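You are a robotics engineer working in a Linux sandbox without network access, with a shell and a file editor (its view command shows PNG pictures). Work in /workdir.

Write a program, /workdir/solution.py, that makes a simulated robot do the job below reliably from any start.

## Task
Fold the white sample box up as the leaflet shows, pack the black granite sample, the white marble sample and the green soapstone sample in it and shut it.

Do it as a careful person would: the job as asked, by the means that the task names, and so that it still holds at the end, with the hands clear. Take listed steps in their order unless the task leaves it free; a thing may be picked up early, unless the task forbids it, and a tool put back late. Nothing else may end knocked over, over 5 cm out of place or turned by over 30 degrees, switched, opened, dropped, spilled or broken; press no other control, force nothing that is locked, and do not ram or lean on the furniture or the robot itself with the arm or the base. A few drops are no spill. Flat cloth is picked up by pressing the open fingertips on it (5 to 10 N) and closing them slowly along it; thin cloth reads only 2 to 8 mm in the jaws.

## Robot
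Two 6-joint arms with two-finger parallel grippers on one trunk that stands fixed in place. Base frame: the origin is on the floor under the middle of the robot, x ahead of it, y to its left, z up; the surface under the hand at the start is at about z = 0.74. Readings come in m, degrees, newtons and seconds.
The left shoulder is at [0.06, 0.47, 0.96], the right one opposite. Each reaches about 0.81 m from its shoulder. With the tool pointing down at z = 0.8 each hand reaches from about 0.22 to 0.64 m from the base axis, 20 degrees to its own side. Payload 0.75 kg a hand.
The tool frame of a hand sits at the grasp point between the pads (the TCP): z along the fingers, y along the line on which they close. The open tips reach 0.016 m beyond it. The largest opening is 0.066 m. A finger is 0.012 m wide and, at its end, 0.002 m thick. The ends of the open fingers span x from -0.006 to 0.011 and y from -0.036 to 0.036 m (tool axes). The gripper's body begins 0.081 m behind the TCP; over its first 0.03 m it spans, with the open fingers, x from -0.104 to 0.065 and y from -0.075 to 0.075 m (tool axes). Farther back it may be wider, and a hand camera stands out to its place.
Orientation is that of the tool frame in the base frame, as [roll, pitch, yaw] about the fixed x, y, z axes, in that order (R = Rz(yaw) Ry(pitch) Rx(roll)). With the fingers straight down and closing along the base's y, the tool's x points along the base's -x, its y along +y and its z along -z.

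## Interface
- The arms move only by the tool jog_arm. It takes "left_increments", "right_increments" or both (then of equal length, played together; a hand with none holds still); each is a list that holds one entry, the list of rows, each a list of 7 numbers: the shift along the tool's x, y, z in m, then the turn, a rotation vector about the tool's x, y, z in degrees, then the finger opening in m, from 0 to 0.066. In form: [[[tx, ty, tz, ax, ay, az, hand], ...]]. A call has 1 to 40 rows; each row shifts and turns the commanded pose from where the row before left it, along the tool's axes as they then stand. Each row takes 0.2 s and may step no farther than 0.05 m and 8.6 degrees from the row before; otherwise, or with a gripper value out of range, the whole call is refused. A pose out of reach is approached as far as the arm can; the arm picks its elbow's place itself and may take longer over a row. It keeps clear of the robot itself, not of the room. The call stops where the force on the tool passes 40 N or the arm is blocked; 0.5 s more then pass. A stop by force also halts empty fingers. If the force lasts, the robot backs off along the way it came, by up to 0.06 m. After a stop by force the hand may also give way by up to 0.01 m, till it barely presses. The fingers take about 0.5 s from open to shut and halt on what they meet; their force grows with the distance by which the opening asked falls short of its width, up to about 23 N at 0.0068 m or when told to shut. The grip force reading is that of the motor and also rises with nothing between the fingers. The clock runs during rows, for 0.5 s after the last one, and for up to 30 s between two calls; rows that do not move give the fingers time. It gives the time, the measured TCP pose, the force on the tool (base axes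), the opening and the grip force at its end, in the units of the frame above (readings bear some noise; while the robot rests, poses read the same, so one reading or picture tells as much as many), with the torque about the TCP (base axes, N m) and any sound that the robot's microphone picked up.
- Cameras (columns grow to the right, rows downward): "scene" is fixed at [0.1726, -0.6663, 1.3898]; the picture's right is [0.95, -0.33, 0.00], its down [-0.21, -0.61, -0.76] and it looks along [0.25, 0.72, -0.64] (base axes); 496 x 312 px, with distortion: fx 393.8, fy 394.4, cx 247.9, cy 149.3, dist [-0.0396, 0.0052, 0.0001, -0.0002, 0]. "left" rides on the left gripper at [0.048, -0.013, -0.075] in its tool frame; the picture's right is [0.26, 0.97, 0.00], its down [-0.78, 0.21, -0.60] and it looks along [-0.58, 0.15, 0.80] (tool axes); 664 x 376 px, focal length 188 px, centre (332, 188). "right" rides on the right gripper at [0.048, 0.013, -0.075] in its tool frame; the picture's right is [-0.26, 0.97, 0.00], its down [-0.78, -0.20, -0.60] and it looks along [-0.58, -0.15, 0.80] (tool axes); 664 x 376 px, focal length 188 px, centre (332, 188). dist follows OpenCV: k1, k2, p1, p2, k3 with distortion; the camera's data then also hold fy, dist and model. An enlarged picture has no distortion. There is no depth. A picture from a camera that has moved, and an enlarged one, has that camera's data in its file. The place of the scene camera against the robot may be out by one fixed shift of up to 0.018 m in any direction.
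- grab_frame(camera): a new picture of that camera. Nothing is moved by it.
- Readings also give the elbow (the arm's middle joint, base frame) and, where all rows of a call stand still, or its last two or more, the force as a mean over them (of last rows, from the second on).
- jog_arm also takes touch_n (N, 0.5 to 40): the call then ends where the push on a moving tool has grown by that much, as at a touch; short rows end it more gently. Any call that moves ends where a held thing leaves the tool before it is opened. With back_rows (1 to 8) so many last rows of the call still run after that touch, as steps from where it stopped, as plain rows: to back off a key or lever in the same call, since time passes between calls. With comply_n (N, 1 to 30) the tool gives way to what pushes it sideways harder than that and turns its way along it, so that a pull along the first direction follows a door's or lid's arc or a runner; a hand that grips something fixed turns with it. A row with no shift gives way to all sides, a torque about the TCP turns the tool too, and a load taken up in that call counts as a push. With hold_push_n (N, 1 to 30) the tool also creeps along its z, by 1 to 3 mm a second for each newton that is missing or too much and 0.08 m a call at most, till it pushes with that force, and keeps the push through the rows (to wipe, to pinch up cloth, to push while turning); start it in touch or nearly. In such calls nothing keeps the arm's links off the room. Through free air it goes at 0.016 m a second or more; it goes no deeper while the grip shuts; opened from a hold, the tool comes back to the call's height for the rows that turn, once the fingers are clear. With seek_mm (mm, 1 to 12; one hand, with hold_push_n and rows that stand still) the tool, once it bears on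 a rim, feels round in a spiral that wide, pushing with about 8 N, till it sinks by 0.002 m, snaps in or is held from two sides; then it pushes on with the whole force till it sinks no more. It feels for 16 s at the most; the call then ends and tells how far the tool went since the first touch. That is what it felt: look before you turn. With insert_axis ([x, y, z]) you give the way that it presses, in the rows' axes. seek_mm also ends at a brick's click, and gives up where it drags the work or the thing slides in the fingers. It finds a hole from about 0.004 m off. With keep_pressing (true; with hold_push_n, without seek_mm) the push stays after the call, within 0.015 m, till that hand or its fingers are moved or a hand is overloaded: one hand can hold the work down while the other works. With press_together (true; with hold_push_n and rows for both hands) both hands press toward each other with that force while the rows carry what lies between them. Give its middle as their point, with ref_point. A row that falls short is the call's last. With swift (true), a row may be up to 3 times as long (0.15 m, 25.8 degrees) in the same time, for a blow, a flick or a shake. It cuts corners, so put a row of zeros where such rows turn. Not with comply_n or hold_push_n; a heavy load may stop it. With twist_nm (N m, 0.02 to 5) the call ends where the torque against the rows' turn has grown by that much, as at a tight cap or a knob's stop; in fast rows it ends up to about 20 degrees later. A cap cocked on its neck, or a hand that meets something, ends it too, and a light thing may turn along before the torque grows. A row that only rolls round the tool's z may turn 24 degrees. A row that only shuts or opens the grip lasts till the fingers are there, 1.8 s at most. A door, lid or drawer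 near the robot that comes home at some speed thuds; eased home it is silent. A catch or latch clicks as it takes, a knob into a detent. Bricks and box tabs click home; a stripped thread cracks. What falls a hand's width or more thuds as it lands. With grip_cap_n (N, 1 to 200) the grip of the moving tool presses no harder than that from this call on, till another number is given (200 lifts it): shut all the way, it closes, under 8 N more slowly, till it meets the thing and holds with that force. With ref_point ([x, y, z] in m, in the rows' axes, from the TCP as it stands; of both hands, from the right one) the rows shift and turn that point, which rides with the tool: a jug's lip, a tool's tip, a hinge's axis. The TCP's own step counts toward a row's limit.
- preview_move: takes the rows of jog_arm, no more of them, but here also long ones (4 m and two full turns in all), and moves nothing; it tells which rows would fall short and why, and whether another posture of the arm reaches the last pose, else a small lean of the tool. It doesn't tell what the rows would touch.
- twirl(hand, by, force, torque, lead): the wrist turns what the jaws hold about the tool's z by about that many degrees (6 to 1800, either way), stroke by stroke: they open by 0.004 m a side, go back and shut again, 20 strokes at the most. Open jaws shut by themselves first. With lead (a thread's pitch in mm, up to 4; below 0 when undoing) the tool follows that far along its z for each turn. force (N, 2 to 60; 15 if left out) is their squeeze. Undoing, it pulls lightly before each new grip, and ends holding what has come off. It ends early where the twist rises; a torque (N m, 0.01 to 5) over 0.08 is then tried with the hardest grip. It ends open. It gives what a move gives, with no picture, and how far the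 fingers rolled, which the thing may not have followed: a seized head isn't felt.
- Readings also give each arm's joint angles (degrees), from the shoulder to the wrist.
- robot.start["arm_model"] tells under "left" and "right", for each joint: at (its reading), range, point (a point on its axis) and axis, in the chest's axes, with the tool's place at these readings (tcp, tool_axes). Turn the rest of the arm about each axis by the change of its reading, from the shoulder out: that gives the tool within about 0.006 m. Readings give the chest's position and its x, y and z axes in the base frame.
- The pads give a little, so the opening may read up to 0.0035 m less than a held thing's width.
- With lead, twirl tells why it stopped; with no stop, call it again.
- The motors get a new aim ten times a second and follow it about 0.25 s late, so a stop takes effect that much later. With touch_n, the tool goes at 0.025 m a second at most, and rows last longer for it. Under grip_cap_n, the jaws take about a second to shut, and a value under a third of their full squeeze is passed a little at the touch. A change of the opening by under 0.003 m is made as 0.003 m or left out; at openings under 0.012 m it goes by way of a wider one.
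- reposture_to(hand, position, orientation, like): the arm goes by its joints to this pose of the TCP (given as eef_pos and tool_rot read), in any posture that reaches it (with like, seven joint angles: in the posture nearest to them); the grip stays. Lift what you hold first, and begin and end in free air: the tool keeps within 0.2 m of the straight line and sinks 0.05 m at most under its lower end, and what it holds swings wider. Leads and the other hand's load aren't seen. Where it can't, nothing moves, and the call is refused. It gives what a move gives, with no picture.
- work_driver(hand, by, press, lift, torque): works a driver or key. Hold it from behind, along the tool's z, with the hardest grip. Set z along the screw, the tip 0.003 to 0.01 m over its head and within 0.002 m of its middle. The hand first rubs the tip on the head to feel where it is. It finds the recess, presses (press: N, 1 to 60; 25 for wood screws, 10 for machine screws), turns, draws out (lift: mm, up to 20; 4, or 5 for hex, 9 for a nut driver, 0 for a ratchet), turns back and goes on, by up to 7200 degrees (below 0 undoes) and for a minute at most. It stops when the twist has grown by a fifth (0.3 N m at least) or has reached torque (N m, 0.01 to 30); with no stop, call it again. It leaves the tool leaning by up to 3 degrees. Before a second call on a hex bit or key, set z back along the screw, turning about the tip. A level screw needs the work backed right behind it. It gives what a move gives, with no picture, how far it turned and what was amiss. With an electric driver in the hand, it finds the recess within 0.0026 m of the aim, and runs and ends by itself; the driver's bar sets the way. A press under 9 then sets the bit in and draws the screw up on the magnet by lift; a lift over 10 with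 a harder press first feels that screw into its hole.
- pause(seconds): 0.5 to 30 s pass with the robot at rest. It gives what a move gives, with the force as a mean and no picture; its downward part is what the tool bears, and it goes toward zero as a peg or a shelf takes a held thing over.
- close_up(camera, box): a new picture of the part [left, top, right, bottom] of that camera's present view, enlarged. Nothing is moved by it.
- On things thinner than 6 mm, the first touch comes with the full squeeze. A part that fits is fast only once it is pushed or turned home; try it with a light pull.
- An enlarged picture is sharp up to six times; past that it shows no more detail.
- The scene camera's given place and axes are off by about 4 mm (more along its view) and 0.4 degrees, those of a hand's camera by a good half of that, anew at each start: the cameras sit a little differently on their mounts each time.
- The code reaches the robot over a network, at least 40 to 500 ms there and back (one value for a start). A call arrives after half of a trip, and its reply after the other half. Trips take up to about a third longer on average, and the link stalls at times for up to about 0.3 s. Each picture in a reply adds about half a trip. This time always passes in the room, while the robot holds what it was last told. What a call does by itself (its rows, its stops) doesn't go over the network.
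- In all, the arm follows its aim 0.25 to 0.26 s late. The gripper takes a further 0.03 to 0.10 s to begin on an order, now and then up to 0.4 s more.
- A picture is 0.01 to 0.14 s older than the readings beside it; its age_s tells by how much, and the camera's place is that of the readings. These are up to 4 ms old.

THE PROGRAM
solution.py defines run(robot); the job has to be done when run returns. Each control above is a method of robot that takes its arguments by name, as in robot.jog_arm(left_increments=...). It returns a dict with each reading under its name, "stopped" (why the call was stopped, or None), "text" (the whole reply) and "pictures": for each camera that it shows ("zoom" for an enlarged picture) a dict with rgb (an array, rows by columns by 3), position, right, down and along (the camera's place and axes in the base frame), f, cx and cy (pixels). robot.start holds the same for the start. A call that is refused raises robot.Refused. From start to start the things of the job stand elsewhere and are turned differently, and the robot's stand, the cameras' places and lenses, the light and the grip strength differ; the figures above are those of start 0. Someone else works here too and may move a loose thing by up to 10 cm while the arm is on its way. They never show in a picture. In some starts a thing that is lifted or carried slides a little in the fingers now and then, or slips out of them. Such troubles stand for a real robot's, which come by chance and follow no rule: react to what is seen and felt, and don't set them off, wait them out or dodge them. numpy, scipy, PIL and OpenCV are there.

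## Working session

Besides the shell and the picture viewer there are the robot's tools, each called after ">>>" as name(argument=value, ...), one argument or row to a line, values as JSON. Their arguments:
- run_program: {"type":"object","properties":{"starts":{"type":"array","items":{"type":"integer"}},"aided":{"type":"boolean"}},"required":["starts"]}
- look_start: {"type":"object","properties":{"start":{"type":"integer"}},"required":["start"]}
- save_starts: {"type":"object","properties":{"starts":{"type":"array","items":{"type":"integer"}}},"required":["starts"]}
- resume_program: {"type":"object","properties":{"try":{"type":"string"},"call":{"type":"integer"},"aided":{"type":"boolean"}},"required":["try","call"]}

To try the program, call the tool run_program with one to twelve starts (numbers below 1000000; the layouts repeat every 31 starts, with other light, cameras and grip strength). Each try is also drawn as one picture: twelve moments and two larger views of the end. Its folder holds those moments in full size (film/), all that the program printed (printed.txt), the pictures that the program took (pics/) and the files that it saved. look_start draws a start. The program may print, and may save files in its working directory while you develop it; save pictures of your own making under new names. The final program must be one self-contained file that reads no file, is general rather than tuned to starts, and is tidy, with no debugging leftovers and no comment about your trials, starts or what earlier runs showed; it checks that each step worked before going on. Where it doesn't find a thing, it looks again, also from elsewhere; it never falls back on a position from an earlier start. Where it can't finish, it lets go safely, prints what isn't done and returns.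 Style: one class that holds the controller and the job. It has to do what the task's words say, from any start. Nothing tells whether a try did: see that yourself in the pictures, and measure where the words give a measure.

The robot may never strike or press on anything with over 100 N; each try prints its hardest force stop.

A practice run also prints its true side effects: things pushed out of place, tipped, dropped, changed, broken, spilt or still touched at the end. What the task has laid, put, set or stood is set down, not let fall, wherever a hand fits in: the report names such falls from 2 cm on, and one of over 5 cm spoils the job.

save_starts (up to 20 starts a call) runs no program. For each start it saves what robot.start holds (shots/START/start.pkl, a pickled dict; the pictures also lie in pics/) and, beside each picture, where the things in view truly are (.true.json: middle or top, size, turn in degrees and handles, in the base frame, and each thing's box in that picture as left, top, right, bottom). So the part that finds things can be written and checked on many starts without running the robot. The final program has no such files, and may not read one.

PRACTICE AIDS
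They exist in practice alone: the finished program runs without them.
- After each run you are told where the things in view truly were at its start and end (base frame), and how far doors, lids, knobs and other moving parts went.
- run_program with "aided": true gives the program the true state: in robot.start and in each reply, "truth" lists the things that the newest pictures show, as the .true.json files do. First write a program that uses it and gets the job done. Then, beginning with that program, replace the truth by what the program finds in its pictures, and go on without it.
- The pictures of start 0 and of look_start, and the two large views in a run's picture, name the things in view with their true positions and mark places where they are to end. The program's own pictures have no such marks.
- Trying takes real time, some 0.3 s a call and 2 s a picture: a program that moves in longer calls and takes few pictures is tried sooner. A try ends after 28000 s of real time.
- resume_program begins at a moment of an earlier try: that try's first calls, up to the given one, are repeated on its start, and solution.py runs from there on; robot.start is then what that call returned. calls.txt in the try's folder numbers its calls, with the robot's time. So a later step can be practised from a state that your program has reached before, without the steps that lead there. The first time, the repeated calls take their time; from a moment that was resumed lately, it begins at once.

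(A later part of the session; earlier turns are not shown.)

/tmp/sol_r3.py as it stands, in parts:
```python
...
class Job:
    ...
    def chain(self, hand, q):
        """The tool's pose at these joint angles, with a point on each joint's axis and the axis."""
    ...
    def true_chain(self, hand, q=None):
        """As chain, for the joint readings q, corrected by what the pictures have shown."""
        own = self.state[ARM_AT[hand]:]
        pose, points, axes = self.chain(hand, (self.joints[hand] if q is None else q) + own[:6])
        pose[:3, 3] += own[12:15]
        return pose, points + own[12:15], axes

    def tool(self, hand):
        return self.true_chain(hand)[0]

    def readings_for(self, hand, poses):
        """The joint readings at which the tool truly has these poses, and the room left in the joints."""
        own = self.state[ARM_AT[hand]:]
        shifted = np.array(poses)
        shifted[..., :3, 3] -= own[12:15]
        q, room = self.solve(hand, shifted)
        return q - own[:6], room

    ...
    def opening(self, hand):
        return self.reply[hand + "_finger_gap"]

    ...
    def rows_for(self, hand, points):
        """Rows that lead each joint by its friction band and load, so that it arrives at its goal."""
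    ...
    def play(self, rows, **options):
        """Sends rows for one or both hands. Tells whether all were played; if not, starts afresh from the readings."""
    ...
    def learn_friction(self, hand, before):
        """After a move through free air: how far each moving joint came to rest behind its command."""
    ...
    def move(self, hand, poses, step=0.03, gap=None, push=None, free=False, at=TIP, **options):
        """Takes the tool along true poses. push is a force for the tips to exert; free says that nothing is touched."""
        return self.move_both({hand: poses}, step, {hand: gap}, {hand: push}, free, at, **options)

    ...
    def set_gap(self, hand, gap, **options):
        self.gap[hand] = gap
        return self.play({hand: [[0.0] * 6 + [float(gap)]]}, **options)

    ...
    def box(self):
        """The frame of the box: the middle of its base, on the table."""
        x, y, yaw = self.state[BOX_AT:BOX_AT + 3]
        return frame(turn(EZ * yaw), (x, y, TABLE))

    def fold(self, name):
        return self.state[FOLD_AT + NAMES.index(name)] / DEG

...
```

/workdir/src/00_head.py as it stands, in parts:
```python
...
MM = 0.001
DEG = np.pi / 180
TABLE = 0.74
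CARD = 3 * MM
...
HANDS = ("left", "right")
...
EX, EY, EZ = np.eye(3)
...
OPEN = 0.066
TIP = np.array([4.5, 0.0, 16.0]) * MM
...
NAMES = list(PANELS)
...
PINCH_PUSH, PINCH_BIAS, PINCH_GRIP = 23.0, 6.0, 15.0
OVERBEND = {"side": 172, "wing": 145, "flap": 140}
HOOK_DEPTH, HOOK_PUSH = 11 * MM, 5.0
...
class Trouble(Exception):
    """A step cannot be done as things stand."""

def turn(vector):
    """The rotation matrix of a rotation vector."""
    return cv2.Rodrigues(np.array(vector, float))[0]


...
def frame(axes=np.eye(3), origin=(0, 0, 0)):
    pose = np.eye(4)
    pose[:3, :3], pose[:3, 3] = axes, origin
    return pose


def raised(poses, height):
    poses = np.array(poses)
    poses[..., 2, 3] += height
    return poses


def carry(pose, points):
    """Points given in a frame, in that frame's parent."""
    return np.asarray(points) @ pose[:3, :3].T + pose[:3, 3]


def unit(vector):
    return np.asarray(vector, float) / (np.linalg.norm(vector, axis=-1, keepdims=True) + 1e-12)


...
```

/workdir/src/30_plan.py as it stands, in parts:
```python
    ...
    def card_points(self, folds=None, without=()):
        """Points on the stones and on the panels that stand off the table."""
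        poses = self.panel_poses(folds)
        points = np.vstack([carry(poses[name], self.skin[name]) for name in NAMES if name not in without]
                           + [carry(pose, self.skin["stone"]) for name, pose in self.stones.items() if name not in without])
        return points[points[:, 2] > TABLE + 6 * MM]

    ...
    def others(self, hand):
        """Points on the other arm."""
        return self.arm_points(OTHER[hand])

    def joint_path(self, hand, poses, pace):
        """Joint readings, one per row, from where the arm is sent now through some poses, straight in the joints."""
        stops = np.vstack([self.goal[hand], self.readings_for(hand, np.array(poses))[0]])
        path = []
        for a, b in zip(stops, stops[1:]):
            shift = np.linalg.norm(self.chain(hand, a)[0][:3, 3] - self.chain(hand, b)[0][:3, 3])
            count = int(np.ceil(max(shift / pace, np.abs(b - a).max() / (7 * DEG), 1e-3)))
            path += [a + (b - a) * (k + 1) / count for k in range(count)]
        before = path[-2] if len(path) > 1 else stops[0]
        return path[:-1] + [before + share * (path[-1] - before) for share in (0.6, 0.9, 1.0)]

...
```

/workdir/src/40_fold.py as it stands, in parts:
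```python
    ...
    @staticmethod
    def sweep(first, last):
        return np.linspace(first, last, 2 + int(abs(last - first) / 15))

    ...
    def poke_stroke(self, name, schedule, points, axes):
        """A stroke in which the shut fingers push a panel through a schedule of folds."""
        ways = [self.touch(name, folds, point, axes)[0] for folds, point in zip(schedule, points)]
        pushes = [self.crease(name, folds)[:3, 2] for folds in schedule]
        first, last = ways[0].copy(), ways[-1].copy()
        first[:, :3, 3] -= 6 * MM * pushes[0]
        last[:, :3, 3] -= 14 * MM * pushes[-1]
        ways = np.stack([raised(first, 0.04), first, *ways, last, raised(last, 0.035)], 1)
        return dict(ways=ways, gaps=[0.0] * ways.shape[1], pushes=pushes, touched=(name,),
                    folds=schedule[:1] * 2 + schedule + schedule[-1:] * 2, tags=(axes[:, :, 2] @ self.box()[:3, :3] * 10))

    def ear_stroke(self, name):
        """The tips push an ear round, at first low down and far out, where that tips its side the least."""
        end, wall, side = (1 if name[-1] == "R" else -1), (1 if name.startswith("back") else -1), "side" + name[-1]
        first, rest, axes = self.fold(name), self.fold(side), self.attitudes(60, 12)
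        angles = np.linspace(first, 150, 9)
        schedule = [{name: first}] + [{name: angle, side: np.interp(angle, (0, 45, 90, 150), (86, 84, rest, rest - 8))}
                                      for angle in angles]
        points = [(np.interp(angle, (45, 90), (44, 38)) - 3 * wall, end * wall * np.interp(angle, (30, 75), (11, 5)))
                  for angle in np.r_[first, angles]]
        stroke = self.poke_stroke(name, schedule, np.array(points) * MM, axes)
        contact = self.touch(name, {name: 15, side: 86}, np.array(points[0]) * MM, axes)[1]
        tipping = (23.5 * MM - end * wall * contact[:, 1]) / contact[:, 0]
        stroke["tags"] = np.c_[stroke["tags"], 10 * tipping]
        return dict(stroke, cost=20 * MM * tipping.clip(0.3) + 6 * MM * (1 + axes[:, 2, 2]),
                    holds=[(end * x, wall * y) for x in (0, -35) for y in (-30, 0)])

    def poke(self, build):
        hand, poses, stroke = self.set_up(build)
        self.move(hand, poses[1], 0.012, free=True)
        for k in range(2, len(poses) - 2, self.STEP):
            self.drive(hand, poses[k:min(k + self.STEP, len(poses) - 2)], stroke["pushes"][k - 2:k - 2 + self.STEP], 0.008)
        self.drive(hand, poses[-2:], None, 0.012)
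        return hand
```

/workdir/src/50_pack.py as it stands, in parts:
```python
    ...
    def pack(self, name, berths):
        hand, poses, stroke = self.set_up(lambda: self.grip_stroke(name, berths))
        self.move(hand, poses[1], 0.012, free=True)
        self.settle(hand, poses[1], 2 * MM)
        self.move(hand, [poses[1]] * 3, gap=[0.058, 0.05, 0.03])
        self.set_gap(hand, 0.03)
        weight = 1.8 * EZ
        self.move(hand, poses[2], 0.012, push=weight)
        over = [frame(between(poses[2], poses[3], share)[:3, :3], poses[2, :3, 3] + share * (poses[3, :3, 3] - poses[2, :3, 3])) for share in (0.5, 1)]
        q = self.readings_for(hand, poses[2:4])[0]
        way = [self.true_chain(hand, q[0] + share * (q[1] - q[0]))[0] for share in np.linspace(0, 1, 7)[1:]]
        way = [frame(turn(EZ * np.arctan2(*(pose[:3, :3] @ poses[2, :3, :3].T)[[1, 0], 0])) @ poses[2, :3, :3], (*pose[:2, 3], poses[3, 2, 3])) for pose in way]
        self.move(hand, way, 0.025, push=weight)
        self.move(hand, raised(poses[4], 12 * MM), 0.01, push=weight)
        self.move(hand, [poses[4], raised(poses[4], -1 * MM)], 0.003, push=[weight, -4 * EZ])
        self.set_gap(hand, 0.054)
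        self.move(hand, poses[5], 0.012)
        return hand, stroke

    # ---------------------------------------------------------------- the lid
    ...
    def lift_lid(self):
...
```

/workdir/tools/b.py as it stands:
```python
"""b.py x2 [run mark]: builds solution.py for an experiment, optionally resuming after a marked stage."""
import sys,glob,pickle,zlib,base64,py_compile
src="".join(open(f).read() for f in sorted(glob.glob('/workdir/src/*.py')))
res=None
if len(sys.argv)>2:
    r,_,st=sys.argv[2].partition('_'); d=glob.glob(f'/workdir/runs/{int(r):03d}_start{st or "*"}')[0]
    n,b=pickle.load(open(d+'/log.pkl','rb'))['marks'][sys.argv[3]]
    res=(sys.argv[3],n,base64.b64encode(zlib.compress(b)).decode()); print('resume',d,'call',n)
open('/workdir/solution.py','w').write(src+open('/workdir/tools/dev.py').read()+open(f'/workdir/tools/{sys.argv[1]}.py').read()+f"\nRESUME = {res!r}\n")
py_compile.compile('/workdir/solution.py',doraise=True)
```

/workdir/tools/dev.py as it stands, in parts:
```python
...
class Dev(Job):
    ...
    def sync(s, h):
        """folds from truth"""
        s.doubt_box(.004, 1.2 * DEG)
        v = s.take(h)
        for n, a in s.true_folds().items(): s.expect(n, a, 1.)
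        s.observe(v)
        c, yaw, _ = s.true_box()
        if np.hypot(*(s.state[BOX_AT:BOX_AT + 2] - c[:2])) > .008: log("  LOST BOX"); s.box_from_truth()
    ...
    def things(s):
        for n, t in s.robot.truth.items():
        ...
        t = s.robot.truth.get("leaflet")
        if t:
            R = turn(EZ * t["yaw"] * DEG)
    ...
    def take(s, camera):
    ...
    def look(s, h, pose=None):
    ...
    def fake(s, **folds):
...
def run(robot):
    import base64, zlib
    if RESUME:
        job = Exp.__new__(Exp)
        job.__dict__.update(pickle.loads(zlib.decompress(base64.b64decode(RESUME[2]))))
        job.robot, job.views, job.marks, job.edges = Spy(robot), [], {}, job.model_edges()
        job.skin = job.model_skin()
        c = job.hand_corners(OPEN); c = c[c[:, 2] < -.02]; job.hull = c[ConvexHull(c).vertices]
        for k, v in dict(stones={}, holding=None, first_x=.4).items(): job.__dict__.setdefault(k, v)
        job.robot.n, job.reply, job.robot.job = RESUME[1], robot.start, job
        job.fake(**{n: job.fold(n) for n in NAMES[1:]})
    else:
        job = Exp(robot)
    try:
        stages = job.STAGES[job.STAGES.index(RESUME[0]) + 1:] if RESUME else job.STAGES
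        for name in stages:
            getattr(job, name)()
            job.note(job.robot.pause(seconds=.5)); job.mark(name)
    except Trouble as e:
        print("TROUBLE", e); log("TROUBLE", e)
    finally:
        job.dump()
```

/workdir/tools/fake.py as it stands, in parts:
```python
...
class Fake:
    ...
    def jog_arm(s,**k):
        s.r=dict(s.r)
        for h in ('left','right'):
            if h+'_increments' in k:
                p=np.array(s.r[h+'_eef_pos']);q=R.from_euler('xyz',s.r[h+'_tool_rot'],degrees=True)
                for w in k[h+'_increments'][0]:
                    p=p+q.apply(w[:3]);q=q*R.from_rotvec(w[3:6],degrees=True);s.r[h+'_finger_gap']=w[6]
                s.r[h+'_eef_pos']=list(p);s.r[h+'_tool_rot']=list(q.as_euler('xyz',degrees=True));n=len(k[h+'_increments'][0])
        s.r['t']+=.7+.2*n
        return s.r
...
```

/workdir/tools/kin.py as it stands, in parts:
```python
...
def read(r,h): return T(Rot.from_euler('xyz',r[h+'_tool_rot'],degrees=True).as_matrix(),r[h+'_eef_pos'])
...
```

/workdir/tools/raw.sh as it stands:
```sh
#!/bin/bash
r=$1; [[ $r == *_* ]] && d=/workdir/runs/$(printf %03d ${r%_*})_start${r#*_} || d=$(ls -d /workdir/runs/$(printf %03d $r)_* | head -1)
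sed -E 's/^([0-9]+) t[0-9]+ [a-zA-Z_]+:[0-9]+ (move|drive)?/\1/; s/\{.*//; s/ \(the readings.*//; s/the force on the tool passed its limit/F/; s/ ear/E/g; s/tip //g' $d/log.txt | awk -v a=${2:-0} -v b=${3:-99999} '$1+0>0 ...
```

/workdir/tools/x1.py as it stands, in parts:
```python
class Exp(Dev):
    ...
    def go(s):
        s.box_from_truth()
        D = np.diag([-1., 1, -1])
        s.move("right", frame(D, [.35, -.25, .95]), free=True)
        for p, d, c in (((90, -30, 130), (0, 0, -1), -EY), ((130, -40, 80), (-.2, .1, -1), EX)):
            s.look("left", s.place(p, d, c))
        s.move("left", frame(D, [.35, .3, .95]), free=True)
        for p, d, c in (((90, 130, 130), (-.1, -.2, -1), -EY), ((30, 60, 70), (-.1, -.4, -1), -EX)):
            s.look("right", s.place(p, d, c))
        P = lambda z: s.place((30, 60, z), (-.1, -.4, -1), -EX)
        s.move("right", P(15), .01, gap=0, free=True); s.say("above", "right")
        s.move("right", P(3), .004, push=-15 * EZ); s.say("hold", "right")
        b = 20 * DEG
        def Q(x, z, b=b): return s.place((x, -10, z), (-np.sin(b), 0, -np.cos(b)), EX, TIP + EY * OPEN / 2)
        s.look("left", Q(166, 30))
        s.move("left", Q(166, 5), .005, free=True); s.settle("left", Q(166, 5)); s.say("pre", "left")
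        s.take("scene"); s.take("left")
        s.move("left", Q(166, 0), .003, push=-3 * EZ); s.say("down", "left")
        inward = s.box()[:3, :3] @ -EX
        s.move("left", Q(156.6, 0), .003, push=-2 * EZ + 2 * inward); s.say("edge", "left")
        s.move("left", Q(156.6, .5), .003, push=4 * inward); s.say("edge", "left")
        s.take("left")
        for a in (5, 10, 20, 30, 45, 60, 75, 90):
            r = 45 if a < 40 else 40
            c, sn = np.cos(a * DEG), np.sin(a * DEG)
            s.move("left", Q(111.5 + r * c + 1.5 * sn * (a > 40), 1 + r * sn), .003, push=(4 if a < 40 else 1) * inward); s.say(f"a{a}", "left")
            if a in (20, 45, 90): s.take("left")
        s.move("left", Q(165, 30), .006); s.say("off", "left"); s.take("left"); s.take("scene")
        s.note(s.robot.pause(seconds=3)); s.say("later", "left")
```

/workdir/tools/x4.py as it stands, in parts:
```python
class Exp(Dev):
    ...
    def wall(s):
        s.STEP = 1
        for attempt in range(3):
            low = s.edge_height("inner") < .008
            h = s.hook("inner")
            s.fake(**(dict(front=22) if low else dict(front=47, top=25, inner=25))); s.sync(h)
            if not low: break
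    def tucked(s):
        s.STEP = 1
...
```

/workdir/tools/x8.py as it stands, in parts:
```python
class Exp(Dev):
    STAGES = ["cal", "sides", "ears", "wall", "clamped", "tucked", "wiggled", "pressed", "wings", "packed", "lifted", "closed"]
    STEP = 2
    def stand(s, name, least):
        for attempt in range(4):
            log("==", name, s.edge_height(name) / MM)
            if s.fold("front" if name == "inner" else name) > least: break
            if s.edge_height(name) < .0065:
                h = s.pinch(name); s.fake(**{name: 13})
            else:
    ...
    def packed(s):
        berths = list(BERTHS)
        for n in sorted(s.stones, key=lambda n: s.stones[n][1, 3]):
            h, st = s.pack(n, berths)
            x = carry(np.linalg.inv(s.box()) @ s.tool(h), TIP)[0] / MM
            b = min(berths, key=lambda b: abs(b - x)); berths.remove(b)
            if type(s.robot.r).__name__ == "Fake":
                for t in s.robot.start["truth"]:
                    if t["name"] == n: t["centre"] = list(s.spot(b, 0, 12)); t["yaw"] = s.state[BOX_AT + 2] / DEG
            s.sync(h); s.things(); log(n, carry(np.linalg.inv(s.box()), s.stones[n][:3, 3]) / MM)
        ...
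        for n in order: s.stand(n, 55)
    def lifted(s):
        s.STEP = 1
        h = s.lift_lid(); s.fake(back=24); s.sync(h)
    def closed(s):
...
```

```bash
cd /workdir && tools/raw.sh 40 306 400 190 | head -130
```

```text
306 L 71,140,62 miss 1,1,-1 F -3,10,-5 g0.0 top=89.3 inner=89.8 flap=56.9 sideR=89.7 frontER=89.6 backER=80.7 wingR=70.8 backEL=75.3 wingL=78.1 box 416,43,183 
307travel L 75,-291,214 miss 2,-0,0 F -0,-0,2 g0.0 sideL=89.1 
308travel R -91,361,66 miss 3,-1,-1 F 9,1,2 g65.9 front=89.3 
 seen 6 6 [ 411.4 42.7 -177.4] 
310 R -95,360,8 miss -0,-1,1 F -0,0,3 g65.9 
311 R -94,360,7 miss 1,-1,-0 F 4,1,3 g49.7 
312set_gap R -94,360,7 miss 1,-1,-0 F 3,1,4 g49.7 
313 R -93,363,60 miss 2,1,-5 F 3,-1,0 g30.2 !! stopped in row 6 (right hand): the held thing left the tool; the commanded pose is now the measured one
314 R -8,6,67 miss -8,6,-1 F 11,14,1 g30.2 
315 R -7,4,22 miss -7,4,0 F 3,3,3 g30.2 
316 R -6,6,5 miss -6,6,-4 F 6,8,7 g29.9 
317set_gap R -8,7,5 miss -8,7,-4 F 1,3,8 g53.3 box 407,41,183 
318 R -5,7,60 miss -5,7,-10 F -5,-4,-4 g53.6 box 407,41,184 
 seen 201 126 [ 403.7 39.7 -176.7] 
green soapstone sample [-101.7 363.1 9. ]
 choose left (0, 1, 1, 62, 0) room 2.8 False False
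320travel R 97,368,217 miss -2,3,3 F -7,-4,1 g53.6 
321travel L 11,-282,68 miss -4,5,1 F 3,0,3 g65.9 
 seen 4 0 [ 403.7 39.7 -176.7] 
323 L 14,-284,8 miss -1,2,1 F 0,1,3 g65.9 
324 L 17,-288,7 miss 1,-1,0 F 3,-2,3 g65.9 
325 L 17,-287,7 miss 1,-0,0 F 2,-1,5 g49.7 
326set_gap L 17,-287,7 miss 1,-0,0 F 2,-1,5 g49.7 
327 L 14,-286,66 miss -2,0,1 F -1,-0,-7 g49.7 
328 L 61,-0,65 miss -1,-0,-3 F 6,-10,-1 g49.7 
329 L 60,1,21 miss -2,1,-1 F -0,1,1 g49.7 
330 L 60,0,10 miss -2,0,1 F 3,-3,10 g49.7 
331set_gap L 61,-2,3 miss -1,-2,-6 F 0,2,5 g53.6 
332 L 61,-1,65 miss -1,-1,-5 F 0,-1,-5 g53.6 
 seen 236 124 [ 401.8 44.7 -176.7] 
black granite sample [55.1 4.5 12. ]
 choose left (0, 1, 1, -62, 0) room 2.6 False False
334travel L -108,-361,67 miss -1,6,-0 F -10,3,-4 g65.5 
 seen 3 0 [ 401.8 44.7 -176.7] 
336 L -109,-367,7 miss -1,-0,-0 F -1,0,3 g65.5 
337 L -106,-367,6 miss 1,-0,-1 F -5,0,0 g49.7 
338set_gap L -106,-367,6 miss 1,-0,-1 F -6,-0,-0 g49.7 
339 L -107,-367,63 miss 1,-0,-2 F -0,0,-8 g49.7 
340 L -65,-3,65 miss -3,-3,-3 F 9,-10,-1 g49.7 
341 L -66,-1,20 miss -4,-1,-2 F 0,-1,1 g49.7 
342 L -65,-1,9 miss -3,-1,0 F -1,1,11 g49.7 
343set_gap L -63,-2,3 miss -1,-2,-6 F -2,2,6 g53.6 box 408,41,183 
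344 L -62,-4,62 miss -0,-4,-8 F -1,1,-5 g53.6 
 seen 202 126 [ 400.6 45.8 -177.1] 
 LOST BOX
white marble sample [-62.4 -6.7 12. ]
 choose right (-25, 0, -1) room 9.2 [ 40. -68. 48.] [ 0. 0. -10.]
347travel L 37,-71,60 miss -3,-3,-3 F -7,9,-4 g0.0 
348 L 40,-72,45 miss 0,-4,-3 F 0,-1,22 g0.0 
349travel R 25,285,47 miss 0,2,-3 F 5,2,4 g40.0 
350set_up right frontEL=89.7 
 seen 147 35 [ 405.4 37.8 -175.4] 
351 R 21,259,13 miss -4,1,1 F 7,3,5 g40.0 
352 R 25,257,13 miss 0,-1,0 F -2,0,-0 g2.2 flap=56.0 
353 R 25,250,51 miss -0,-1,-1 F 1,1,-8 g2.2 lid=5.6 flap=53.9 
354 R 25,237,87 miss 0,0,-3 F -3,-0,-7 g2.2 front=90.6 lid=9.9 flap=53.0 frontEL=90.8 box 408,40,183 tilt1 
355 R 25,218,122 miss -0,4,-2 F 8,7,-2 g2.2 lid=18.2 flap=52.1 box 408,40,183 tilt5 
356 R 25,191,150 miss -0,6,-1 F 10,10,-4 g2.2 lid=31.0 flap=48.6 box 408,40,183 tilt6 
357 R 23,157,171 miss -2,6,-2 F 11,13,-4 g2.2 lid=44.9 flap=44.0 box 408,40,183 tilt7 
358set_gap R 26,152,172 miss 1,2,-1 F 9,11,-2 g40.0 front=89.3 lid=12.0 flap=49.8 frontEL=89.6 box 408,39,183 
359 R 26,138,212 miss 1,3,-3 F 13,14,-4 g40.0 
 seen 109 85 [ 406. 39.2 -177.1] 
 choose right [-0.4 -7.4 -6.7] room 0.9 [-40. -68. 48.] [ 2.2 3.9 -8.9]
362 L 37,-72,107 miss -1,-2,-1 F -1,1,-5 g0.0 
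363travel L -39,-69,62 miss 1,-1,-1 F 9,-5,2 g0.0 
364 L -38,-71,44 miss 2,-3,-4 F -5,4,22 g0.0 
365travel R -3,278,2 miss -3,1,5 F 10,5,12 g0.0 lid=9.0 flap=43.7 
 seen 17 1 [ 405. 38.4 -177.3] 
367 R -18,263,2 miss -18,21,5 F 8,18,17 g0.0 
368 R -4,241,2 miss -4,1,-0 F -6,3,-4 g0.0 lid=13.2 flap=50.4 
369 R 5,226,43 miss 5,-7,-4 F -7,-2,-7 g0.0 back=6.8 lid=23.3 
370 R 8,211,78 miss 8,-6,-7 F 0,1,-7 g0.0 back=12.0 lid=31.0 
371 R 7,185,105 miss 7,-6,-9 F 1,2,-8 g0.0 back=14.6 lid=42.0 box 408,39,183 tilt1 
372 R 9,153,127 miss 9,-4,-9 F 1,2,-6 g0.0 lid=59.2 backEL=76.2 
373 R 9,119,140 miss 9,-4,-7 F 8,6,1 g0.0 lid=76.4 box 408,39,183 
374 R 10,83,144 miss 10,-6,-9 F 8,7,1 g0.0 lid=89.4 
375 R 3,56,156 miss 3,2,2 F 15,21,13 g0.0 back=15.4 lid=92.0 flap=61.1 wingL=77.2 box 413,44,184 tilt5 
376 R 10,33,139 miss 10,-4,-10 F 7,8,3 g0.0 back=8.8 lid=102.3 flap=64.3 wingL=75.2 box 413,44,184 
377 R 13,12,129 miss 13,-6,-11 F 9,9,3 g0.0 back=3.1 lid=77.6 flap=68.8 
378 R 13,-6,118 miss 13,-6,-10 F 8,9,3 g0.0 back=1.6 lid=84.7 flap=86.7 
379 L -42,-118,68 miss -1,1,-0 F -10,6,-4 g0.0 
380 R 13,-30,70 miss 13,-2,-17 F 7,7,4 g0.0 lid=50.3 wingL=73.5 
 choose left [ 0.5 9.5 -3.1] room 2.7 False False
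381travel L -31,-114,87 miss -1,1,2 F -2,0,3 g0.0 
 seen 155 31 [ 406.1 33.4 -177.1] 
383 L -31,-96,71 miss -1,-1,0 F 7,-3,5 g0.0 
384 L -27,-51,70 miss 3,2,-0 F 6,-5,5 g0.0 
385shut L -26,-52,58 miss 4,3,1 F 6,-3,5 g0.0 R 10,-32,57 miss 10,0,-19 F 1,2,4 g0.0 
386 R 11,-32,47 miss 11,2,-21 F 7,7,5 g0.0 
387 L -32,-95,67 miss -2,-0,1 F -6,3,-6 g0.0 
388 R 11,-33,37 miss 11,3,-23 F 6,7,4 g0.0 
389 R 12,-30,23 miss 12,6,-29 F 7,6,5 g0.0 
390 R 15,-26,6 miss 15,11,-46 F 1,1,3 g0.0 
391 R 10,-34,39 miss 10,2,-22 F -3,-4,-7 g0.0 
392 R 7,-35,93 miss 7,1,-19 F -1,-1,-5 g0.0 flap=61.4 
 seen 180 67 [ 411.9 27.4 -176.9] 
 LOST BOX
```

View /workdir/runs/040_start0/film.png

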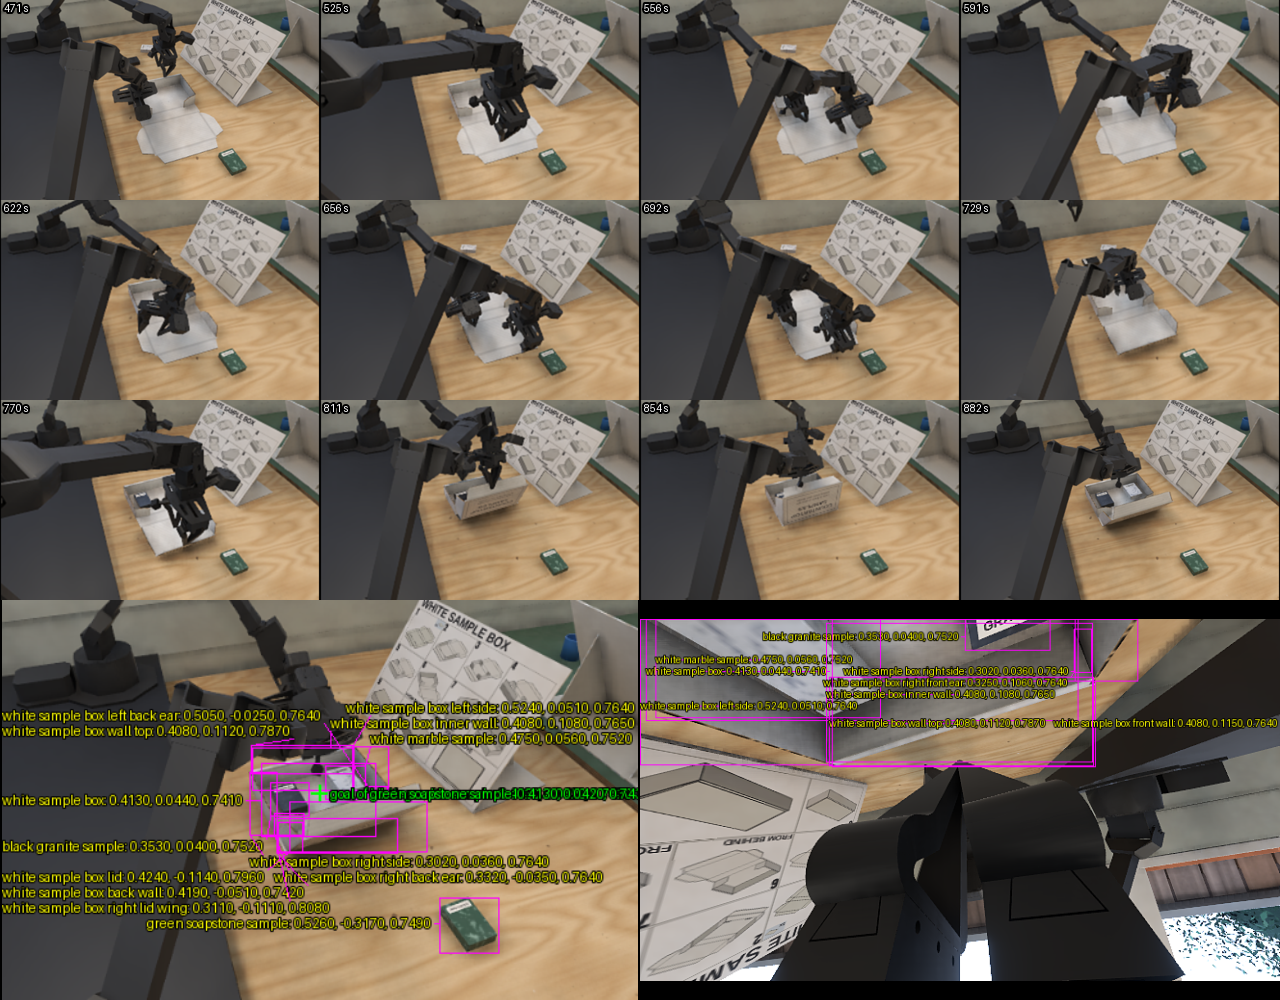

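```bash
cd /workdir && python3 - <<'E'
p='src/40_fold.py'; s=open(p).read()
old=s[s.index("        angles = np.linspace(first, 150, 9)\n"):s.index("        points = [(np.interp(angle, (45, 90), (44, 38))")]
new='''        angles = self.sweep(first, OVERBEND[name[:4]], 24)
        yielding = (rest,) * 4 if self.fold("top") > 60 else (86, 84, rest, rest - 8)
        schedule = [{name: first}] + [{name: angle, side: np.interp(angle, (0, 45, 90, 150), yielding)} for angle in angles]
'''
s=s.replace(old,new)
s=s.replace('''    def sweep(first, last):
        return np.linspace(first, last, 2 + int(abs(last - first) / 15))''','''    def sweep(first, last, step=15):
        return np.linspace(first, last, 2 + int(abs(last - first) / step))''')
s=s.replace('''        stroke["tags"] = np.c_[stroke["tags"], 10 * tipping]
''','''        stroke["tags"] = np.c_[stroke["tags"], 10 * tipping]
        stroke["pushes"] = stroke["pushes"] * np.interp(np.r_[first, angles], (140, 178), (1, 5))[:, None]
''')
open(p,'w').write(s)
p='src/00_head.py'; s=open(p).read()
s=s.replace('OVERBEND = {"side": 172, "wing": 145, "flap": 140}','OVERBEND = {"side": 172, "wing": 145, "flap": 150, "fron": 150, "back": 178}')
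open(p,'w').write(s)
p='src/50_pack.py'; s=open(p).read()
a=s.index("        self.move(hand, poses[2], 0.012, push=weight)\n"); b=s.index("        q = self.readings_for(hand, poses[2:4])[0]")
s=s[:a]+'''        if not self.move(hand, poses[2], 0.012, push=weight) or self.opening(hand) < 0.04:
            self.set_gap(hand, OPEN)
            return hand, None
'''+s[b:]
s=s.replace("        return hand, stroke\n","        return hand, carry(np.linalg.inv(self.box()) @ poses[4], TIP)[0] / MM\n")
open(p,'w').write(s)
p='tools/x8.py'; s=open(p).read()
s=s.replace('"wings", "packed"','"wings", "reeared", "packed"')
s=s.replace('''            h, st = s.pack(n, berths)
            x = carry(np.linalg.inv(s.box()) @ s.tool(h), TIP)[0] / MM
''','''            for attempt in range(3):
                h, x = s.pack(n, berths)
                if x is not None or type(s.robot.r).__name__ == "Fake": break
                s.take(h); s.things()
            x = x or 0
''')
s=s.replace('''    def lifted(s):''','''    def reeared(s):
        s.STEP = 2
        for n in ("back earL", "back earR"):
            h = s.poke(lambda: s.ear_stroke(n)); s.fake(**{n: 90}); s.sync(h)
    def lifted(s):''')
s=s.replace('''        h = s.lift_lid(); s.fake(back=24); s.sync(h)''','''        s.take("scene")
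        h = s.lift_lid(); s.fake(back=24); s.sync(h); s.sync("scene")''')
open(p,'w').write(s)
p='tools/fake.py'; s=open(p).read()
s=s.replace("s.r[h+'_finger_gap']=w[6]","s.r[h+'_finger_gap']=.0497 if w[6]==.03 else w[6]")
open(p,'w').write(s)
p='tools/dev.py'; s=open(p).read()
s=s.replace('''        job.fake(**{n: job.fold(n) for n in NAMES[1:]})
''','''        job.fake(**{n: job.fold(n) for n in NAMES[1:]})
        if type(robot).__name__ == "Fake":
            for h in HANDS:
                robot.r[h + "_eef_pos"] = list(job.command[h][:3, 3]); robot.r[h + "_tool_rot"] = list(Rotation.from_matrix(job.command[h][:3, :3]).as_euler("xyz", degrees=True))
''')
open(p,'w').write(s)
E
python3 tools/b.py x8 39 wings && time python3 tools/fake.py 0 2>&1 | tail -12; grep -E "choose|station|worth|==|TROUB" /tmp/log.txt | cut -c1-200 | head -50
```

```text
resume /workdir/runs/039_start0 call 305
MARK reeared 332
MARK packed 379
MARK lifted 396
MARK closed 427
  choose right [-2.2 -3.9 -8.9  6.1] room 0.4 [ 35. -30.   3.] [-4.1 -1.8 -8.9]
  choose right [ 3.5 -5.9 -7.3  5.5] room 0.0 [-35.   0.   3.] [ 2.2  3.9 -8.9]
  choose right (16, -1, 1, 0, 0) room 21.8 False False
  choose left (0, 1, 1, 62, 0) room 2.4 False False
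  choose left (0, -1, 1, -62, 0) room 2.9 False False
  choose right (0, -9, -1) room 7.8 [ 40. -68.  48.] [  0.   0. -10.]
  choose right [-0.3 -7.4 -6.7] room 15.0 [ -0. -68.  48.] [ 0.3  5.9 -8.1]
  choose left [ 3.7  8.2 -4.3] room 3.1 False False
real	0m14.370s
user	0m16.560s
sys	0m1.175s
```

>>> resume_program(
  try="039_start0",
  call=305,
  aided=true,
)

```text
start 0: the program ran to its end; ended at 944 s after 123 calls; force stops 0; side effects: none; picture: runs/041_start0/film.png
truly, at the start (base frame, m): white sample box middle [0.371, 0.058, 0.741], turned -141.0 degrees; black granite sample middle [0.372, 0.325, 0.749], turned -87.0 degrees; white sample box inside top [0.372, 0.057, 0.743], turned -141.0 degrees; white marble sample middle [0.488, 0.417, 0.749], turned -115.0 degrees; green soapstone sample middle [0.522, -0.314, 0.749], turned -177.0 degrees; white sample box right back ear middle [0.326, -0.099, 0.741], turned to 0.0 degrees (shut 90.0, open 0.0); white sample box back wall middle [0.431, -0.015, 0.741], turned to -0.0 degrees (shut 90.0, open 0.0); white sample box right side middle [0.267, -0.026, 0.741], turned to 0.0 degrees (shut 90.0, open 0.0); white sample box right lid wing middle [0.392, -0.164, 0.741], turned to 0.0 degrees (shut 90.0, open 0.0); white sample box lid middle [0.487, -0.084, 0.741], turned to -0.0 degrees (shut 90.0, open 0.0); white sample box right front ear middle [0.206, 0.049, 0.741], turned to -0.0 degrees (shut 90.0, open 0.0); white sample box front wall middle [0.312, 0.132, 0.741], turned to -0.0 degrees (shut 90.0, open 0.0); white sample box left front ear middle [0.414, 0.218, 0.741], turned to -0.0 degrees (shut 90.0, open 0.0); white sample box wall top middle [0.295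, 0.152, 0.741], turned to -0.0 degrees (shut 90.0, open 0.0); white sample box left back ear middle [0.534, 0.07, 0.741], turned to 0.0 degrees (shut 90.0, open 0.0); white sample box left side middle [0.475, 0.143, 0.741], turned to 0.0 degrees (shut 90.0, open 0.0)
truly, at the end (base frame, m): white sample box middle [0.442, 0.0, 0.741], turned -158.0 degrees; black granite sample middle [0.393, -0.024, 0.763], turned -157.0 degrees; white marble sample middle [0.501, 0.032, 0.752], turned -157.0 degrees; green soapstone sample middle [0.421, 0.015, 0.752], turned -157.0 degrees; white sample box wall top middle [0.417, 0.064, 0.787], turned to 90.0 degrees (shut 90.0, open 0.0); white sample box front wall middle [0.415, 0.067, 0.764], turned to 89.3 degrees (shut 90.0, open 0.0); white sample box inner wall middle [0.418, 0.06, 0.764], turned to 89.1 degrees (shut 90.0, open 0.0); white sample box right side middle [0.338, -0.041, 0.764], turned to 89.2 degrees (shut 90.0, open 0.0); white sample box left side middle [0.546, 0.042, 0.764], turned to 89.2 degrees (shut 90.0, open 0.0); white sample box right back ear middle [0.389, -0.1, 0.764], turned to 77.9 degrees (shut 90.0, open 0.0); white sample box left back ear middle [0.548, -0.031, 0.764], turned to 90.0 degrees (shut 90.0, open 0.0); white sample box back wall middle [0.477, -0.087, 0.743], turned to 2.6 degrees (shut 90.0, open 0.0); white sample box lid middle [0.502, -0.15, 0.792], turned to 44.5 degrees (shut 90.0, open 0.0); white sample box right lid wing middle [0.394, -0.183, 0.805], turned to 70.6 degrees (shut 90.0, open 0.0); white sample box left lid wing middle [0.601, -0.1, 0.806], turned to 77.9 degrees (shut 90.0, open 0.0); white sample box lid flap middle [0.518, -0.188, 0.859], turned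 to 57.2 degrees (shut 90.0, open 0.0)
truly, parts that move: white sample box right back ear turns from 90 (shut) to 0 (open) degrees: 0 at the start, 0 to 172 on the way, 77.9 at the end; white sample box back wall turns from 90 (shut) to 0 (open) degrees: -0 at the start, -0.7 to 16.9 on the way, 2.6 at the end; white sample box right side turns from 90 (shut) to 0 (open) degrees: 0 at the start, 0 to 89.7 on the way, 89.2 at the end; white sample box right lid wing turns from 90 (shut) to 0 (open) degrees: 0 at the start, 0 to 70.8 on the way, 70.6 at the end; white sample box lid turns from 90 (shut) to 0 (open) degrees: -0 at the start, -0.2 to 92.7 on the way, 44.5 at the end; white sample box right front ear turns from 90 (shut) to 0 (open) degrees: -0 at the start, -0 to 89.6 on the way, 89.6 at the end; white sample box front wall turns from 90 (shut) to 0 (open) degrees: -0 at the start, -0 to 90.6 on the way, 89.3 at the end; white sample box left front ear turns from 90 (shut) to 0 (open) degrees: -0 at the start, -0 to 90.9 on the way, 89.6 at the end
MARK reeared 331
MARK packed 379
MARK lifted 396
MARK closed 428
```

```bash
cd /workdir && tools/raw.sh 41 306 400 190 | head -130
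```

```text
306 L 72,138,59 miss 2,-0,-4 F -1,2,-5 g0.0 top=89.3 inner=89.8 flap=56.9 sideR=89.7 backER=80.7 wingR=70.8 sideL=89.1 frontEL=89.6 backEL=75.3 wingL=78.1 box 416,42,183 
307travel L 36,-28,20 miss 1,2,2 F -0,0,4 g0.0 
308 L 36,-26,6 miss 1,4,3 F 0,-2,21 g0.0 
309travel R -79,94,59 miss 1,2,-1 F 9,8,3 g0.0 
 seen 44 44 [ 411.5 43.1 -177.4] 
311 R -79,92,22 miss 0,1,1 F -0,1,3 g0.0 
312 R -74,82,20 miss 5,-3,-0 F 9,9,3 g0.0 backEL=79.9 
313 R -79,56,20 miss -0,-0,-1 F 11,10,2 g0.0 backEL=117.5 
314 R -93,40,21 miss -2,1,0 F 14,12,3 g0.0 backEL=160.3 
315 R -101,36,22 miss -2,3,2 F 21,13,5 g0.0 backEL=172.0 box 418,44,184 
316 R -83,37,47 miss 1,3,-9 F -4,-2,-6 g0.0 backEL=91.8 
317sync right front=89.3 backEL=90.5 
 seen 51 34 [ 412.8 43.8 -176.5] 
 choose right [ 5.1 -5.8 -6.3 4.6] room 1.9 [-35. -0. 3.] [ 2.3 3.9 -8.9]
318 L 37,-27,65 miss 1,3,2 F -0,0,-6 g0.0 
319travel R 109,368,217 miss -2,0,3 F -7,-5,1 g0.0 
320travel L -34,2,19 miss 1,2,1 F 6,-3,4 g0.0 
321 L -37,1,4 miss -2,1,1 F 0,-1,22 g0.0 
322travel R 81,84,56 miss 3,0,-4 F 9,7,4 g0.0 
323set_up right frontER=89.6 
 seen 155 96 [ 414.8 42.6 -175.8] 
324 R 78,84,18 miss 0,-0,-1 F 9,6,5 g0.0 
325 R 78,76,20 miss 2,-2,-0 F 9,7,5 g0.0 backER=83.2 
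326 R 81,53,20 miss 3,-2,-0 F 9,8,4 g0.0 backER=124.5 
327 R 102,34,16 miss 8,-3,-4 F -11,-7,-6 g0.0 backER=172.0 
328 R 102,36,17 miss -2,2,-3 F -18,-7,-7 g0.0 box 417,44,184 
329 R 90,36,50 miss -1,2,-5 F -9,-7,-6 g0.0 backER=95.0 
330sync right backER=94.0 
 seen 112 58 [ 415.2 43.9 -175.5] 
 choose right (16, -1, 1, 0, 0) room 17.5 False False
332 L -31,1,60 miss 2,0,-3 F -0,1,-5 g0.0 box 417,45,184 
333travel L 67,-292,218 miss -1,0,4 F -6,4,1 g0.0 
334travel R -77,364,63 miss 2,-1,-4 F -12,-2,-5 g65.9 backER=74.0 box 446,-14,205 
 seen 224 23 [ 421.5 39.8 -173.4] 
336 R -59,361,9 miss -0,-2,2 F 9,-0,4 g65.9 
337 R -61,361,8 miss -2,-2,1 F -2,0,4 g65.9 box 446,-13,205 
338 R -61,362,8 miss -1,-1,1 F -2,-1,1 g65.9 
339 R -61,362,8 miss -1,-1,1 F -1,-0,3 g65.9 
340 R -60,362,7 miss -0,-1,0 F 2,-1,3 g49.7 
341set_gap R -60,362,7 miss -0,-1,0 F 2,-1,5 g49.7 
342 R -58,363,61 miss 1,-0,-4 F -1,0,-8 g49.7 box 443,-8,204 
343 R -2,1,68 miss -2,1,0 F 15,15,-1 g49.7 
344 R -0,-18,52 miss -0,-18,30 F 4,2,15 g50.0 box 441,-2,203 tilt20 
345 R -1,-17,43 miss -1,-17,34 F 5,3,24 g49.7 box 440,2,203 tilt29 
346set_gap R -1,3,6 miss -1,3,-3 F 0,1,6 g53.6 backER=74.9 box 441,0,202 
347 R 1,3,61 miss 1,3,-9 F 0,-0,-6 g53.6 
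 seen 73 8 [ 417.9 49.6 -172.1] 
 LOST BOX
green soapstone sample [ -0.5 -38.6 36. ]
 choose left (0, 1, 1, 62, 0) room 2.9 False False
349travel R 231,265,217 miss 0,3,3 F -8,-2,1 g53.6 
350travel L -55,-326,65 miss 3,1,-2 F 0,2,4 g65.9 
 seen 0 0 [ 441. 0. -158.] 
352 L -55,-324,6 miss 2,3,-1 F 0,0,4 g65.9 
353 L -56,-323,7 miss 1,4,-0 F -6,4,-4 g65.9 
354 L -57,-323,8 miss 1,4,1 F -5,4,-5 g65.9 
355 L -57,-323,8 miss 1,4,1 F -4,4,-4 g65.9 
356 L -58,-325,8 miss -1,2,1 F -6,5,-1 g49.7 
357set_gap L -58,-325,8 miss -1,2,1 F -5,4,-1 g49.7 
358 L -57,-328,64 miss 1,-0,-1 F 1,0,-8 g49.7 
359 L 61,-1,67 miss -1,-1,-1 F 5,-21,-1 g49.7 
360 L 60,2,28 miss -2,2,6 F -0,5,5 g49.7 
361 L 59,5,27 miss -3,5,18 F -0,2,20 g49.7 
362set_gap L 57,4,20 miss -5,4,11 F -2,6,14 g54.0 
363 L 60,-0,67 miss -2,-0,-3 F -2,12,-4 g53.6 box 440,0,202 
 seen 234 132 [ 434. 4.2 -157.9] 
black granite sample [48.6 10.7 23. ]
 choose left (-8, 1, 1, -62, 0) room 1.1 False False
365travel L -201,-360,64 miss 4,3,-3 F -8,5,-3 g65.5 
 seen 12 0 [ 434. 4.2 -157.9] 
367 L -204,-360,6 miss 1,2,-1 F -2,-0,4 g65.5 
368 L -204,-361,6 miss 1,1,-1 F -7,3,-5 g65.5 
369 L -204,-362,7 miss 1,1,-0 F -2,2,-5 g65.5 
370 L -205,-361,7 miss 0,1,-0 F -7,4,0 g49.7 
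371set_gap L -205,-361,7 miss 1,1,-0 F -6,4,0 g49.7 
372 L -205,-365,62 miss 0,-2,-3 F 0,1,-8 g49.7 
373 L -69,-2,72 miss -7,-2,4 F 9,-20,-1 g49.7 
374 L -69,1,27 miss -7,1,5 F -0,1,1 g49.7 
375 L -68,-2,10 miss -6,-2,1 F 6,-11,6 g49.7 
376set_gap L -68,-4,6 miss -6,-4,-3 F 3,-3,4 g53.6 box 442,1,202 
377 L -69,-2,73 miss -7,-2,3 F 3,-5,-3 g53.6 
 seen 165 118 [ 437.5 -0.3 -158.6] 
white marble sample [-71.3 -7.8 12. ]
380lifted scene 
 choose right (0, -9, -1) room 10.0 [-40. -68. 48.] [ 0. 0. -10.]
381travel L -48,-69,63 miss -8,-1,-0 F -8,16,-4 g0.0 
382 L -43,-71,48 miss -3,-3,0 F 1,-5,22 g0.0 
383travel R 8,276,47 miss 1,-5,-6 F 11,-3,2 g39.6 
 seen 153 74 [ 433.7 -3.2 -158.4] 
385 R -1,256,15 miss -1,-2,1 F 8,-1,3 g39.6 
386 R 1,256,13 miss 1,-2,-1 F -2,-1,2 g2.2 
387 R 1,250,51 miss 1,-1,-3 F -9,1,-7 g2.2 lid=6.0 flap=53.3 
388 R 1,236,87 miss 1,-0,-4 F -5,1,-7 g2.2 lid=13.2 flap=50.5 box 442,1,202 tilt1 
389 R 1,216,118 miss 1,2,-6 F -2,-0,-9 g2.2 front=90.6 lid=24.6 flap=47.7 frontEL=90.8 box 442,1,202 tilt2 
390 R 1,186,152 miss 1,1,-0 F 15,4,-4 g2.2 lid=36.4 flap=42.3 box 442,1,202 tilt5 
391 R 0,152,173 miss 0,2,-0 F 17,8,-5 g2.2 back=16.4 lid=47.9 flap=38.7 box 442,1,202 tilt7 
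392set_gap R -1,152,174 miss -1,2,0 F 8,3,-2 g40.0 front=89.4 back=0.0 lid=12.8 flap=47.2 frontEL=89.6 box 442,0,202 
393 R 7,139,211 miss 0,3,-4 F -2,1,-5 g40.0 backER=77.4 
 seen 145 110 [ 436.5 -3.9 -158. ] 
395sync scene 
 seen 314 187 [ 437.5 -1.4 -157.8] 
 choose right [ 1.4 -6.7 -7.3] room 1.4 [ 40. -68. 48.] [-0.3 4.5 -8.9]
397 L -45,-71,108 miss -4,-2,0 F -1,5,-4 g0.0 
398travel L 39,-68,66 miss -1,-0,3 F -3,10,-4 g0.0 
399 L 42,-71,47 miss 2,-3,-1 F 1,-1,22 g0.0 
400travel R -3,287,4 miss -3,9,6 F -13,8,3 g0.0 
```

```bash
cd /workdir && python3 - <<'E'
p='src/30_plan.py'; s=open(p).read()
a=s.index("    def joint_path(")
s=s[:a]+'''    def joint_path(self, hand, start, end, pace):
        """Joint readings, one per row, straight in the joints; the last rows are short."""
        shift = np.linalg.norm(self.chain(hand, start)[0][:3, 3] - self.chain(hand, end)[0][:3, 3])
        count = int(np.ceil(max(shift / pace, np.abs(end - start).max() / (7 * DEG), 1e-3)))
        return [start + (end - start) * share / count for share in np.r_[1:count, count - 0.4, count - 0.1, count]]

    def travel(self, hand, pose, gap=None):
        """Takes the hand to a pose: straight out from among things, across through free air, and straight in."""
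        near, far = self.card_points(), self.others(hand)
        gaps = self.gap[hand], self.gap[hand] if gap is None else gap

        def clearance(poses, widths):
            room = np.min([self.room(hand, poses, width, near, far, reach=False) for width in widths], 0)
            return np.minimum(room, poses[:, 2, 3] + poses[:, 2, :3] @ TIP - TABLE - CARD)

        def outlets(start, width):
            found = []
            for size, up in [(0, 1)] + list(itertools.product((0.03, 0.06, 0.1, 0.16), (1, 0.5, 0))):
                leg = np.array([frame(start[:3, :3], start[:3, 3] + share * size * unit(up * EZ - (1 - up) * start[:3, 2]))
                                for share in np.linspace(0, 1, 2 + int(size / 0.012))])
                q, slack = self.readings_for(hand, leg)
                if slack.min() > 0 and np.abs(np.diff(q, axis=0)).max() < 40 * DEG or size == 0:
                    room = clearance(leg, [width])
                    found.append((size + 0.01 * (1 - up) + 30 * max(0, min(room[0], 4 * MM) - room.min() - 1 * MM), q[-1]))
            return found

        if self.readings_for(hand, pose)[1] < 0:
            raise Trouble(f"the {hand} hand cannot reach where it is needed")
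        ways, best = itertools.product(outlets(self.tool(hand), gaps[0]), outlets(pose, gaps[1])), None
        for (out, first), (back, second) in sorted(ways, key=lambda way: way[0][0] + way[1][0]):
            if best is not None and out + back >= best[0]:
                break
            across = np.array([self.true_chain(hand, q)[0] for q in [first] + self.joint_path(hand, first, second, 0.02)])
            cost = out + back + 15 * max(0, 0.02 - clearance(across, set(gaps)).min())
            if best is None or cost < best[0]:
                best = cost, first, second
        before, stops, points = self.joints[hand], [self.goal[hand], *best[1:], self.readings_for(hand, pose)[0]], []
        for leg, (a, b) in enumerate(zip(stops, stops[1:])):
            if np.abs(b - (before if leg == 0 else a)).max() > 1e-4 or leg == 1:
                path = self.joint_path(hand, a, b, 0.04 if leg == 1 else 0.02)
                points += [(q, np.zeros(6), gaps[leg > 0]) for q in path]
        if not self.play({hand: self.rows_for(hand, points)}):
            raise Upset(f"the {hand} hand was stopped on its way")
        self.learn_friction(hand, before)
'''
open(p,'w').write(s)
p='src/00_head.py'; s=open(p).read()
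s=s.replace('''def turn(vector):''','''class Upset(Trouble):
    """A stroke went wrong, but may be tried again after a new look."""


def turn(vector):''',1)
open(p,'w').write(s)
p='src/40_fold.py'; s=open(p).read()
s=s.replace("last, raised(last, 0.035)], 1)","last, raised(last, 0.05)], 1)")
open(p,'w').write(s)
E
python3 tools/b.py x8 41 reeared && time python3 tools/fake.py 0 2>&1 | tail -12; grep -E "choose|station|worth|==|TROUB|travel" /tmp/log.txt | cut -c1-150 | head -50
```

```text
resume /workdir/runs/041_start0 call 331
MARK packed 381
MARK lifted 398
MARK closed 429
  choose right (16, -1, 1, 0, 0) room 17.5 False False
333 t7 park:973 travel L tip 66,-294,218 miss -1,-2,4 F -0,-0,1 g0.0 
334 t11 set_up:1004 travel R tip -81,369,72 miss -2,3,5 F 0,-1,0 g66.0 
  choose left (0, 1, 1, 62, 0) room 2.4 False False
349 t37 park:973 travel R tip 119,368,215 miss 1,2,1 F 0,-1,0 g54.0 
350 t39 set_up:1004 travel L tip 23,-285,60 miss 2,-1,-7 F -0,-0,1 g66.0 
  choose left (0, -1, 1, -62, 0) room 2.9 False False
365 t69 set_up:1004 travel L tip -96,-250,75 miss 6,116,8 F -0,-0,1 g66.0 
366 t73 set_up:1004 travel L tip -103,-366,71 miss -2,0,4 F -0,-0,1 g66.0 
  choose right (0, -9, -1) room 10.5 [ 40. -68.  48.] [  0.   0. -10.]
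383 t98 set_up:1001 travel L tip 43,-67,59 miss 3,1,-4 F -0,-0,1 g0.0 
385 t102 set_up:1004 travel R tip 5,282,50 miss -2,-0,-4 F 0,-1,0 g40.0 
  choose right [-0.6 -7.4 -6.7] room 14.2 [ -0. -68.  48.] [ 0.5  5.9 -8.1]
400 t125 set_up:1001 travel L tip -1,-71,59 miss -1,-3,-4 F -0,-0,1 g0.0 
402 t134 set_up:1004 travel R tip 2,270,48 miss 2,2,-2 F 0,-1,0 g0.0 
  choose left [ 0.7  9.5 -3.1] room 4.6 False False
416 t158 set_up:1004 travel L tip -33,-114,88 miss -3,1,3 F -0,-0,1 g0.0 
real	0m7.839s
user	0m9.813s
sys	0m0.543s
```

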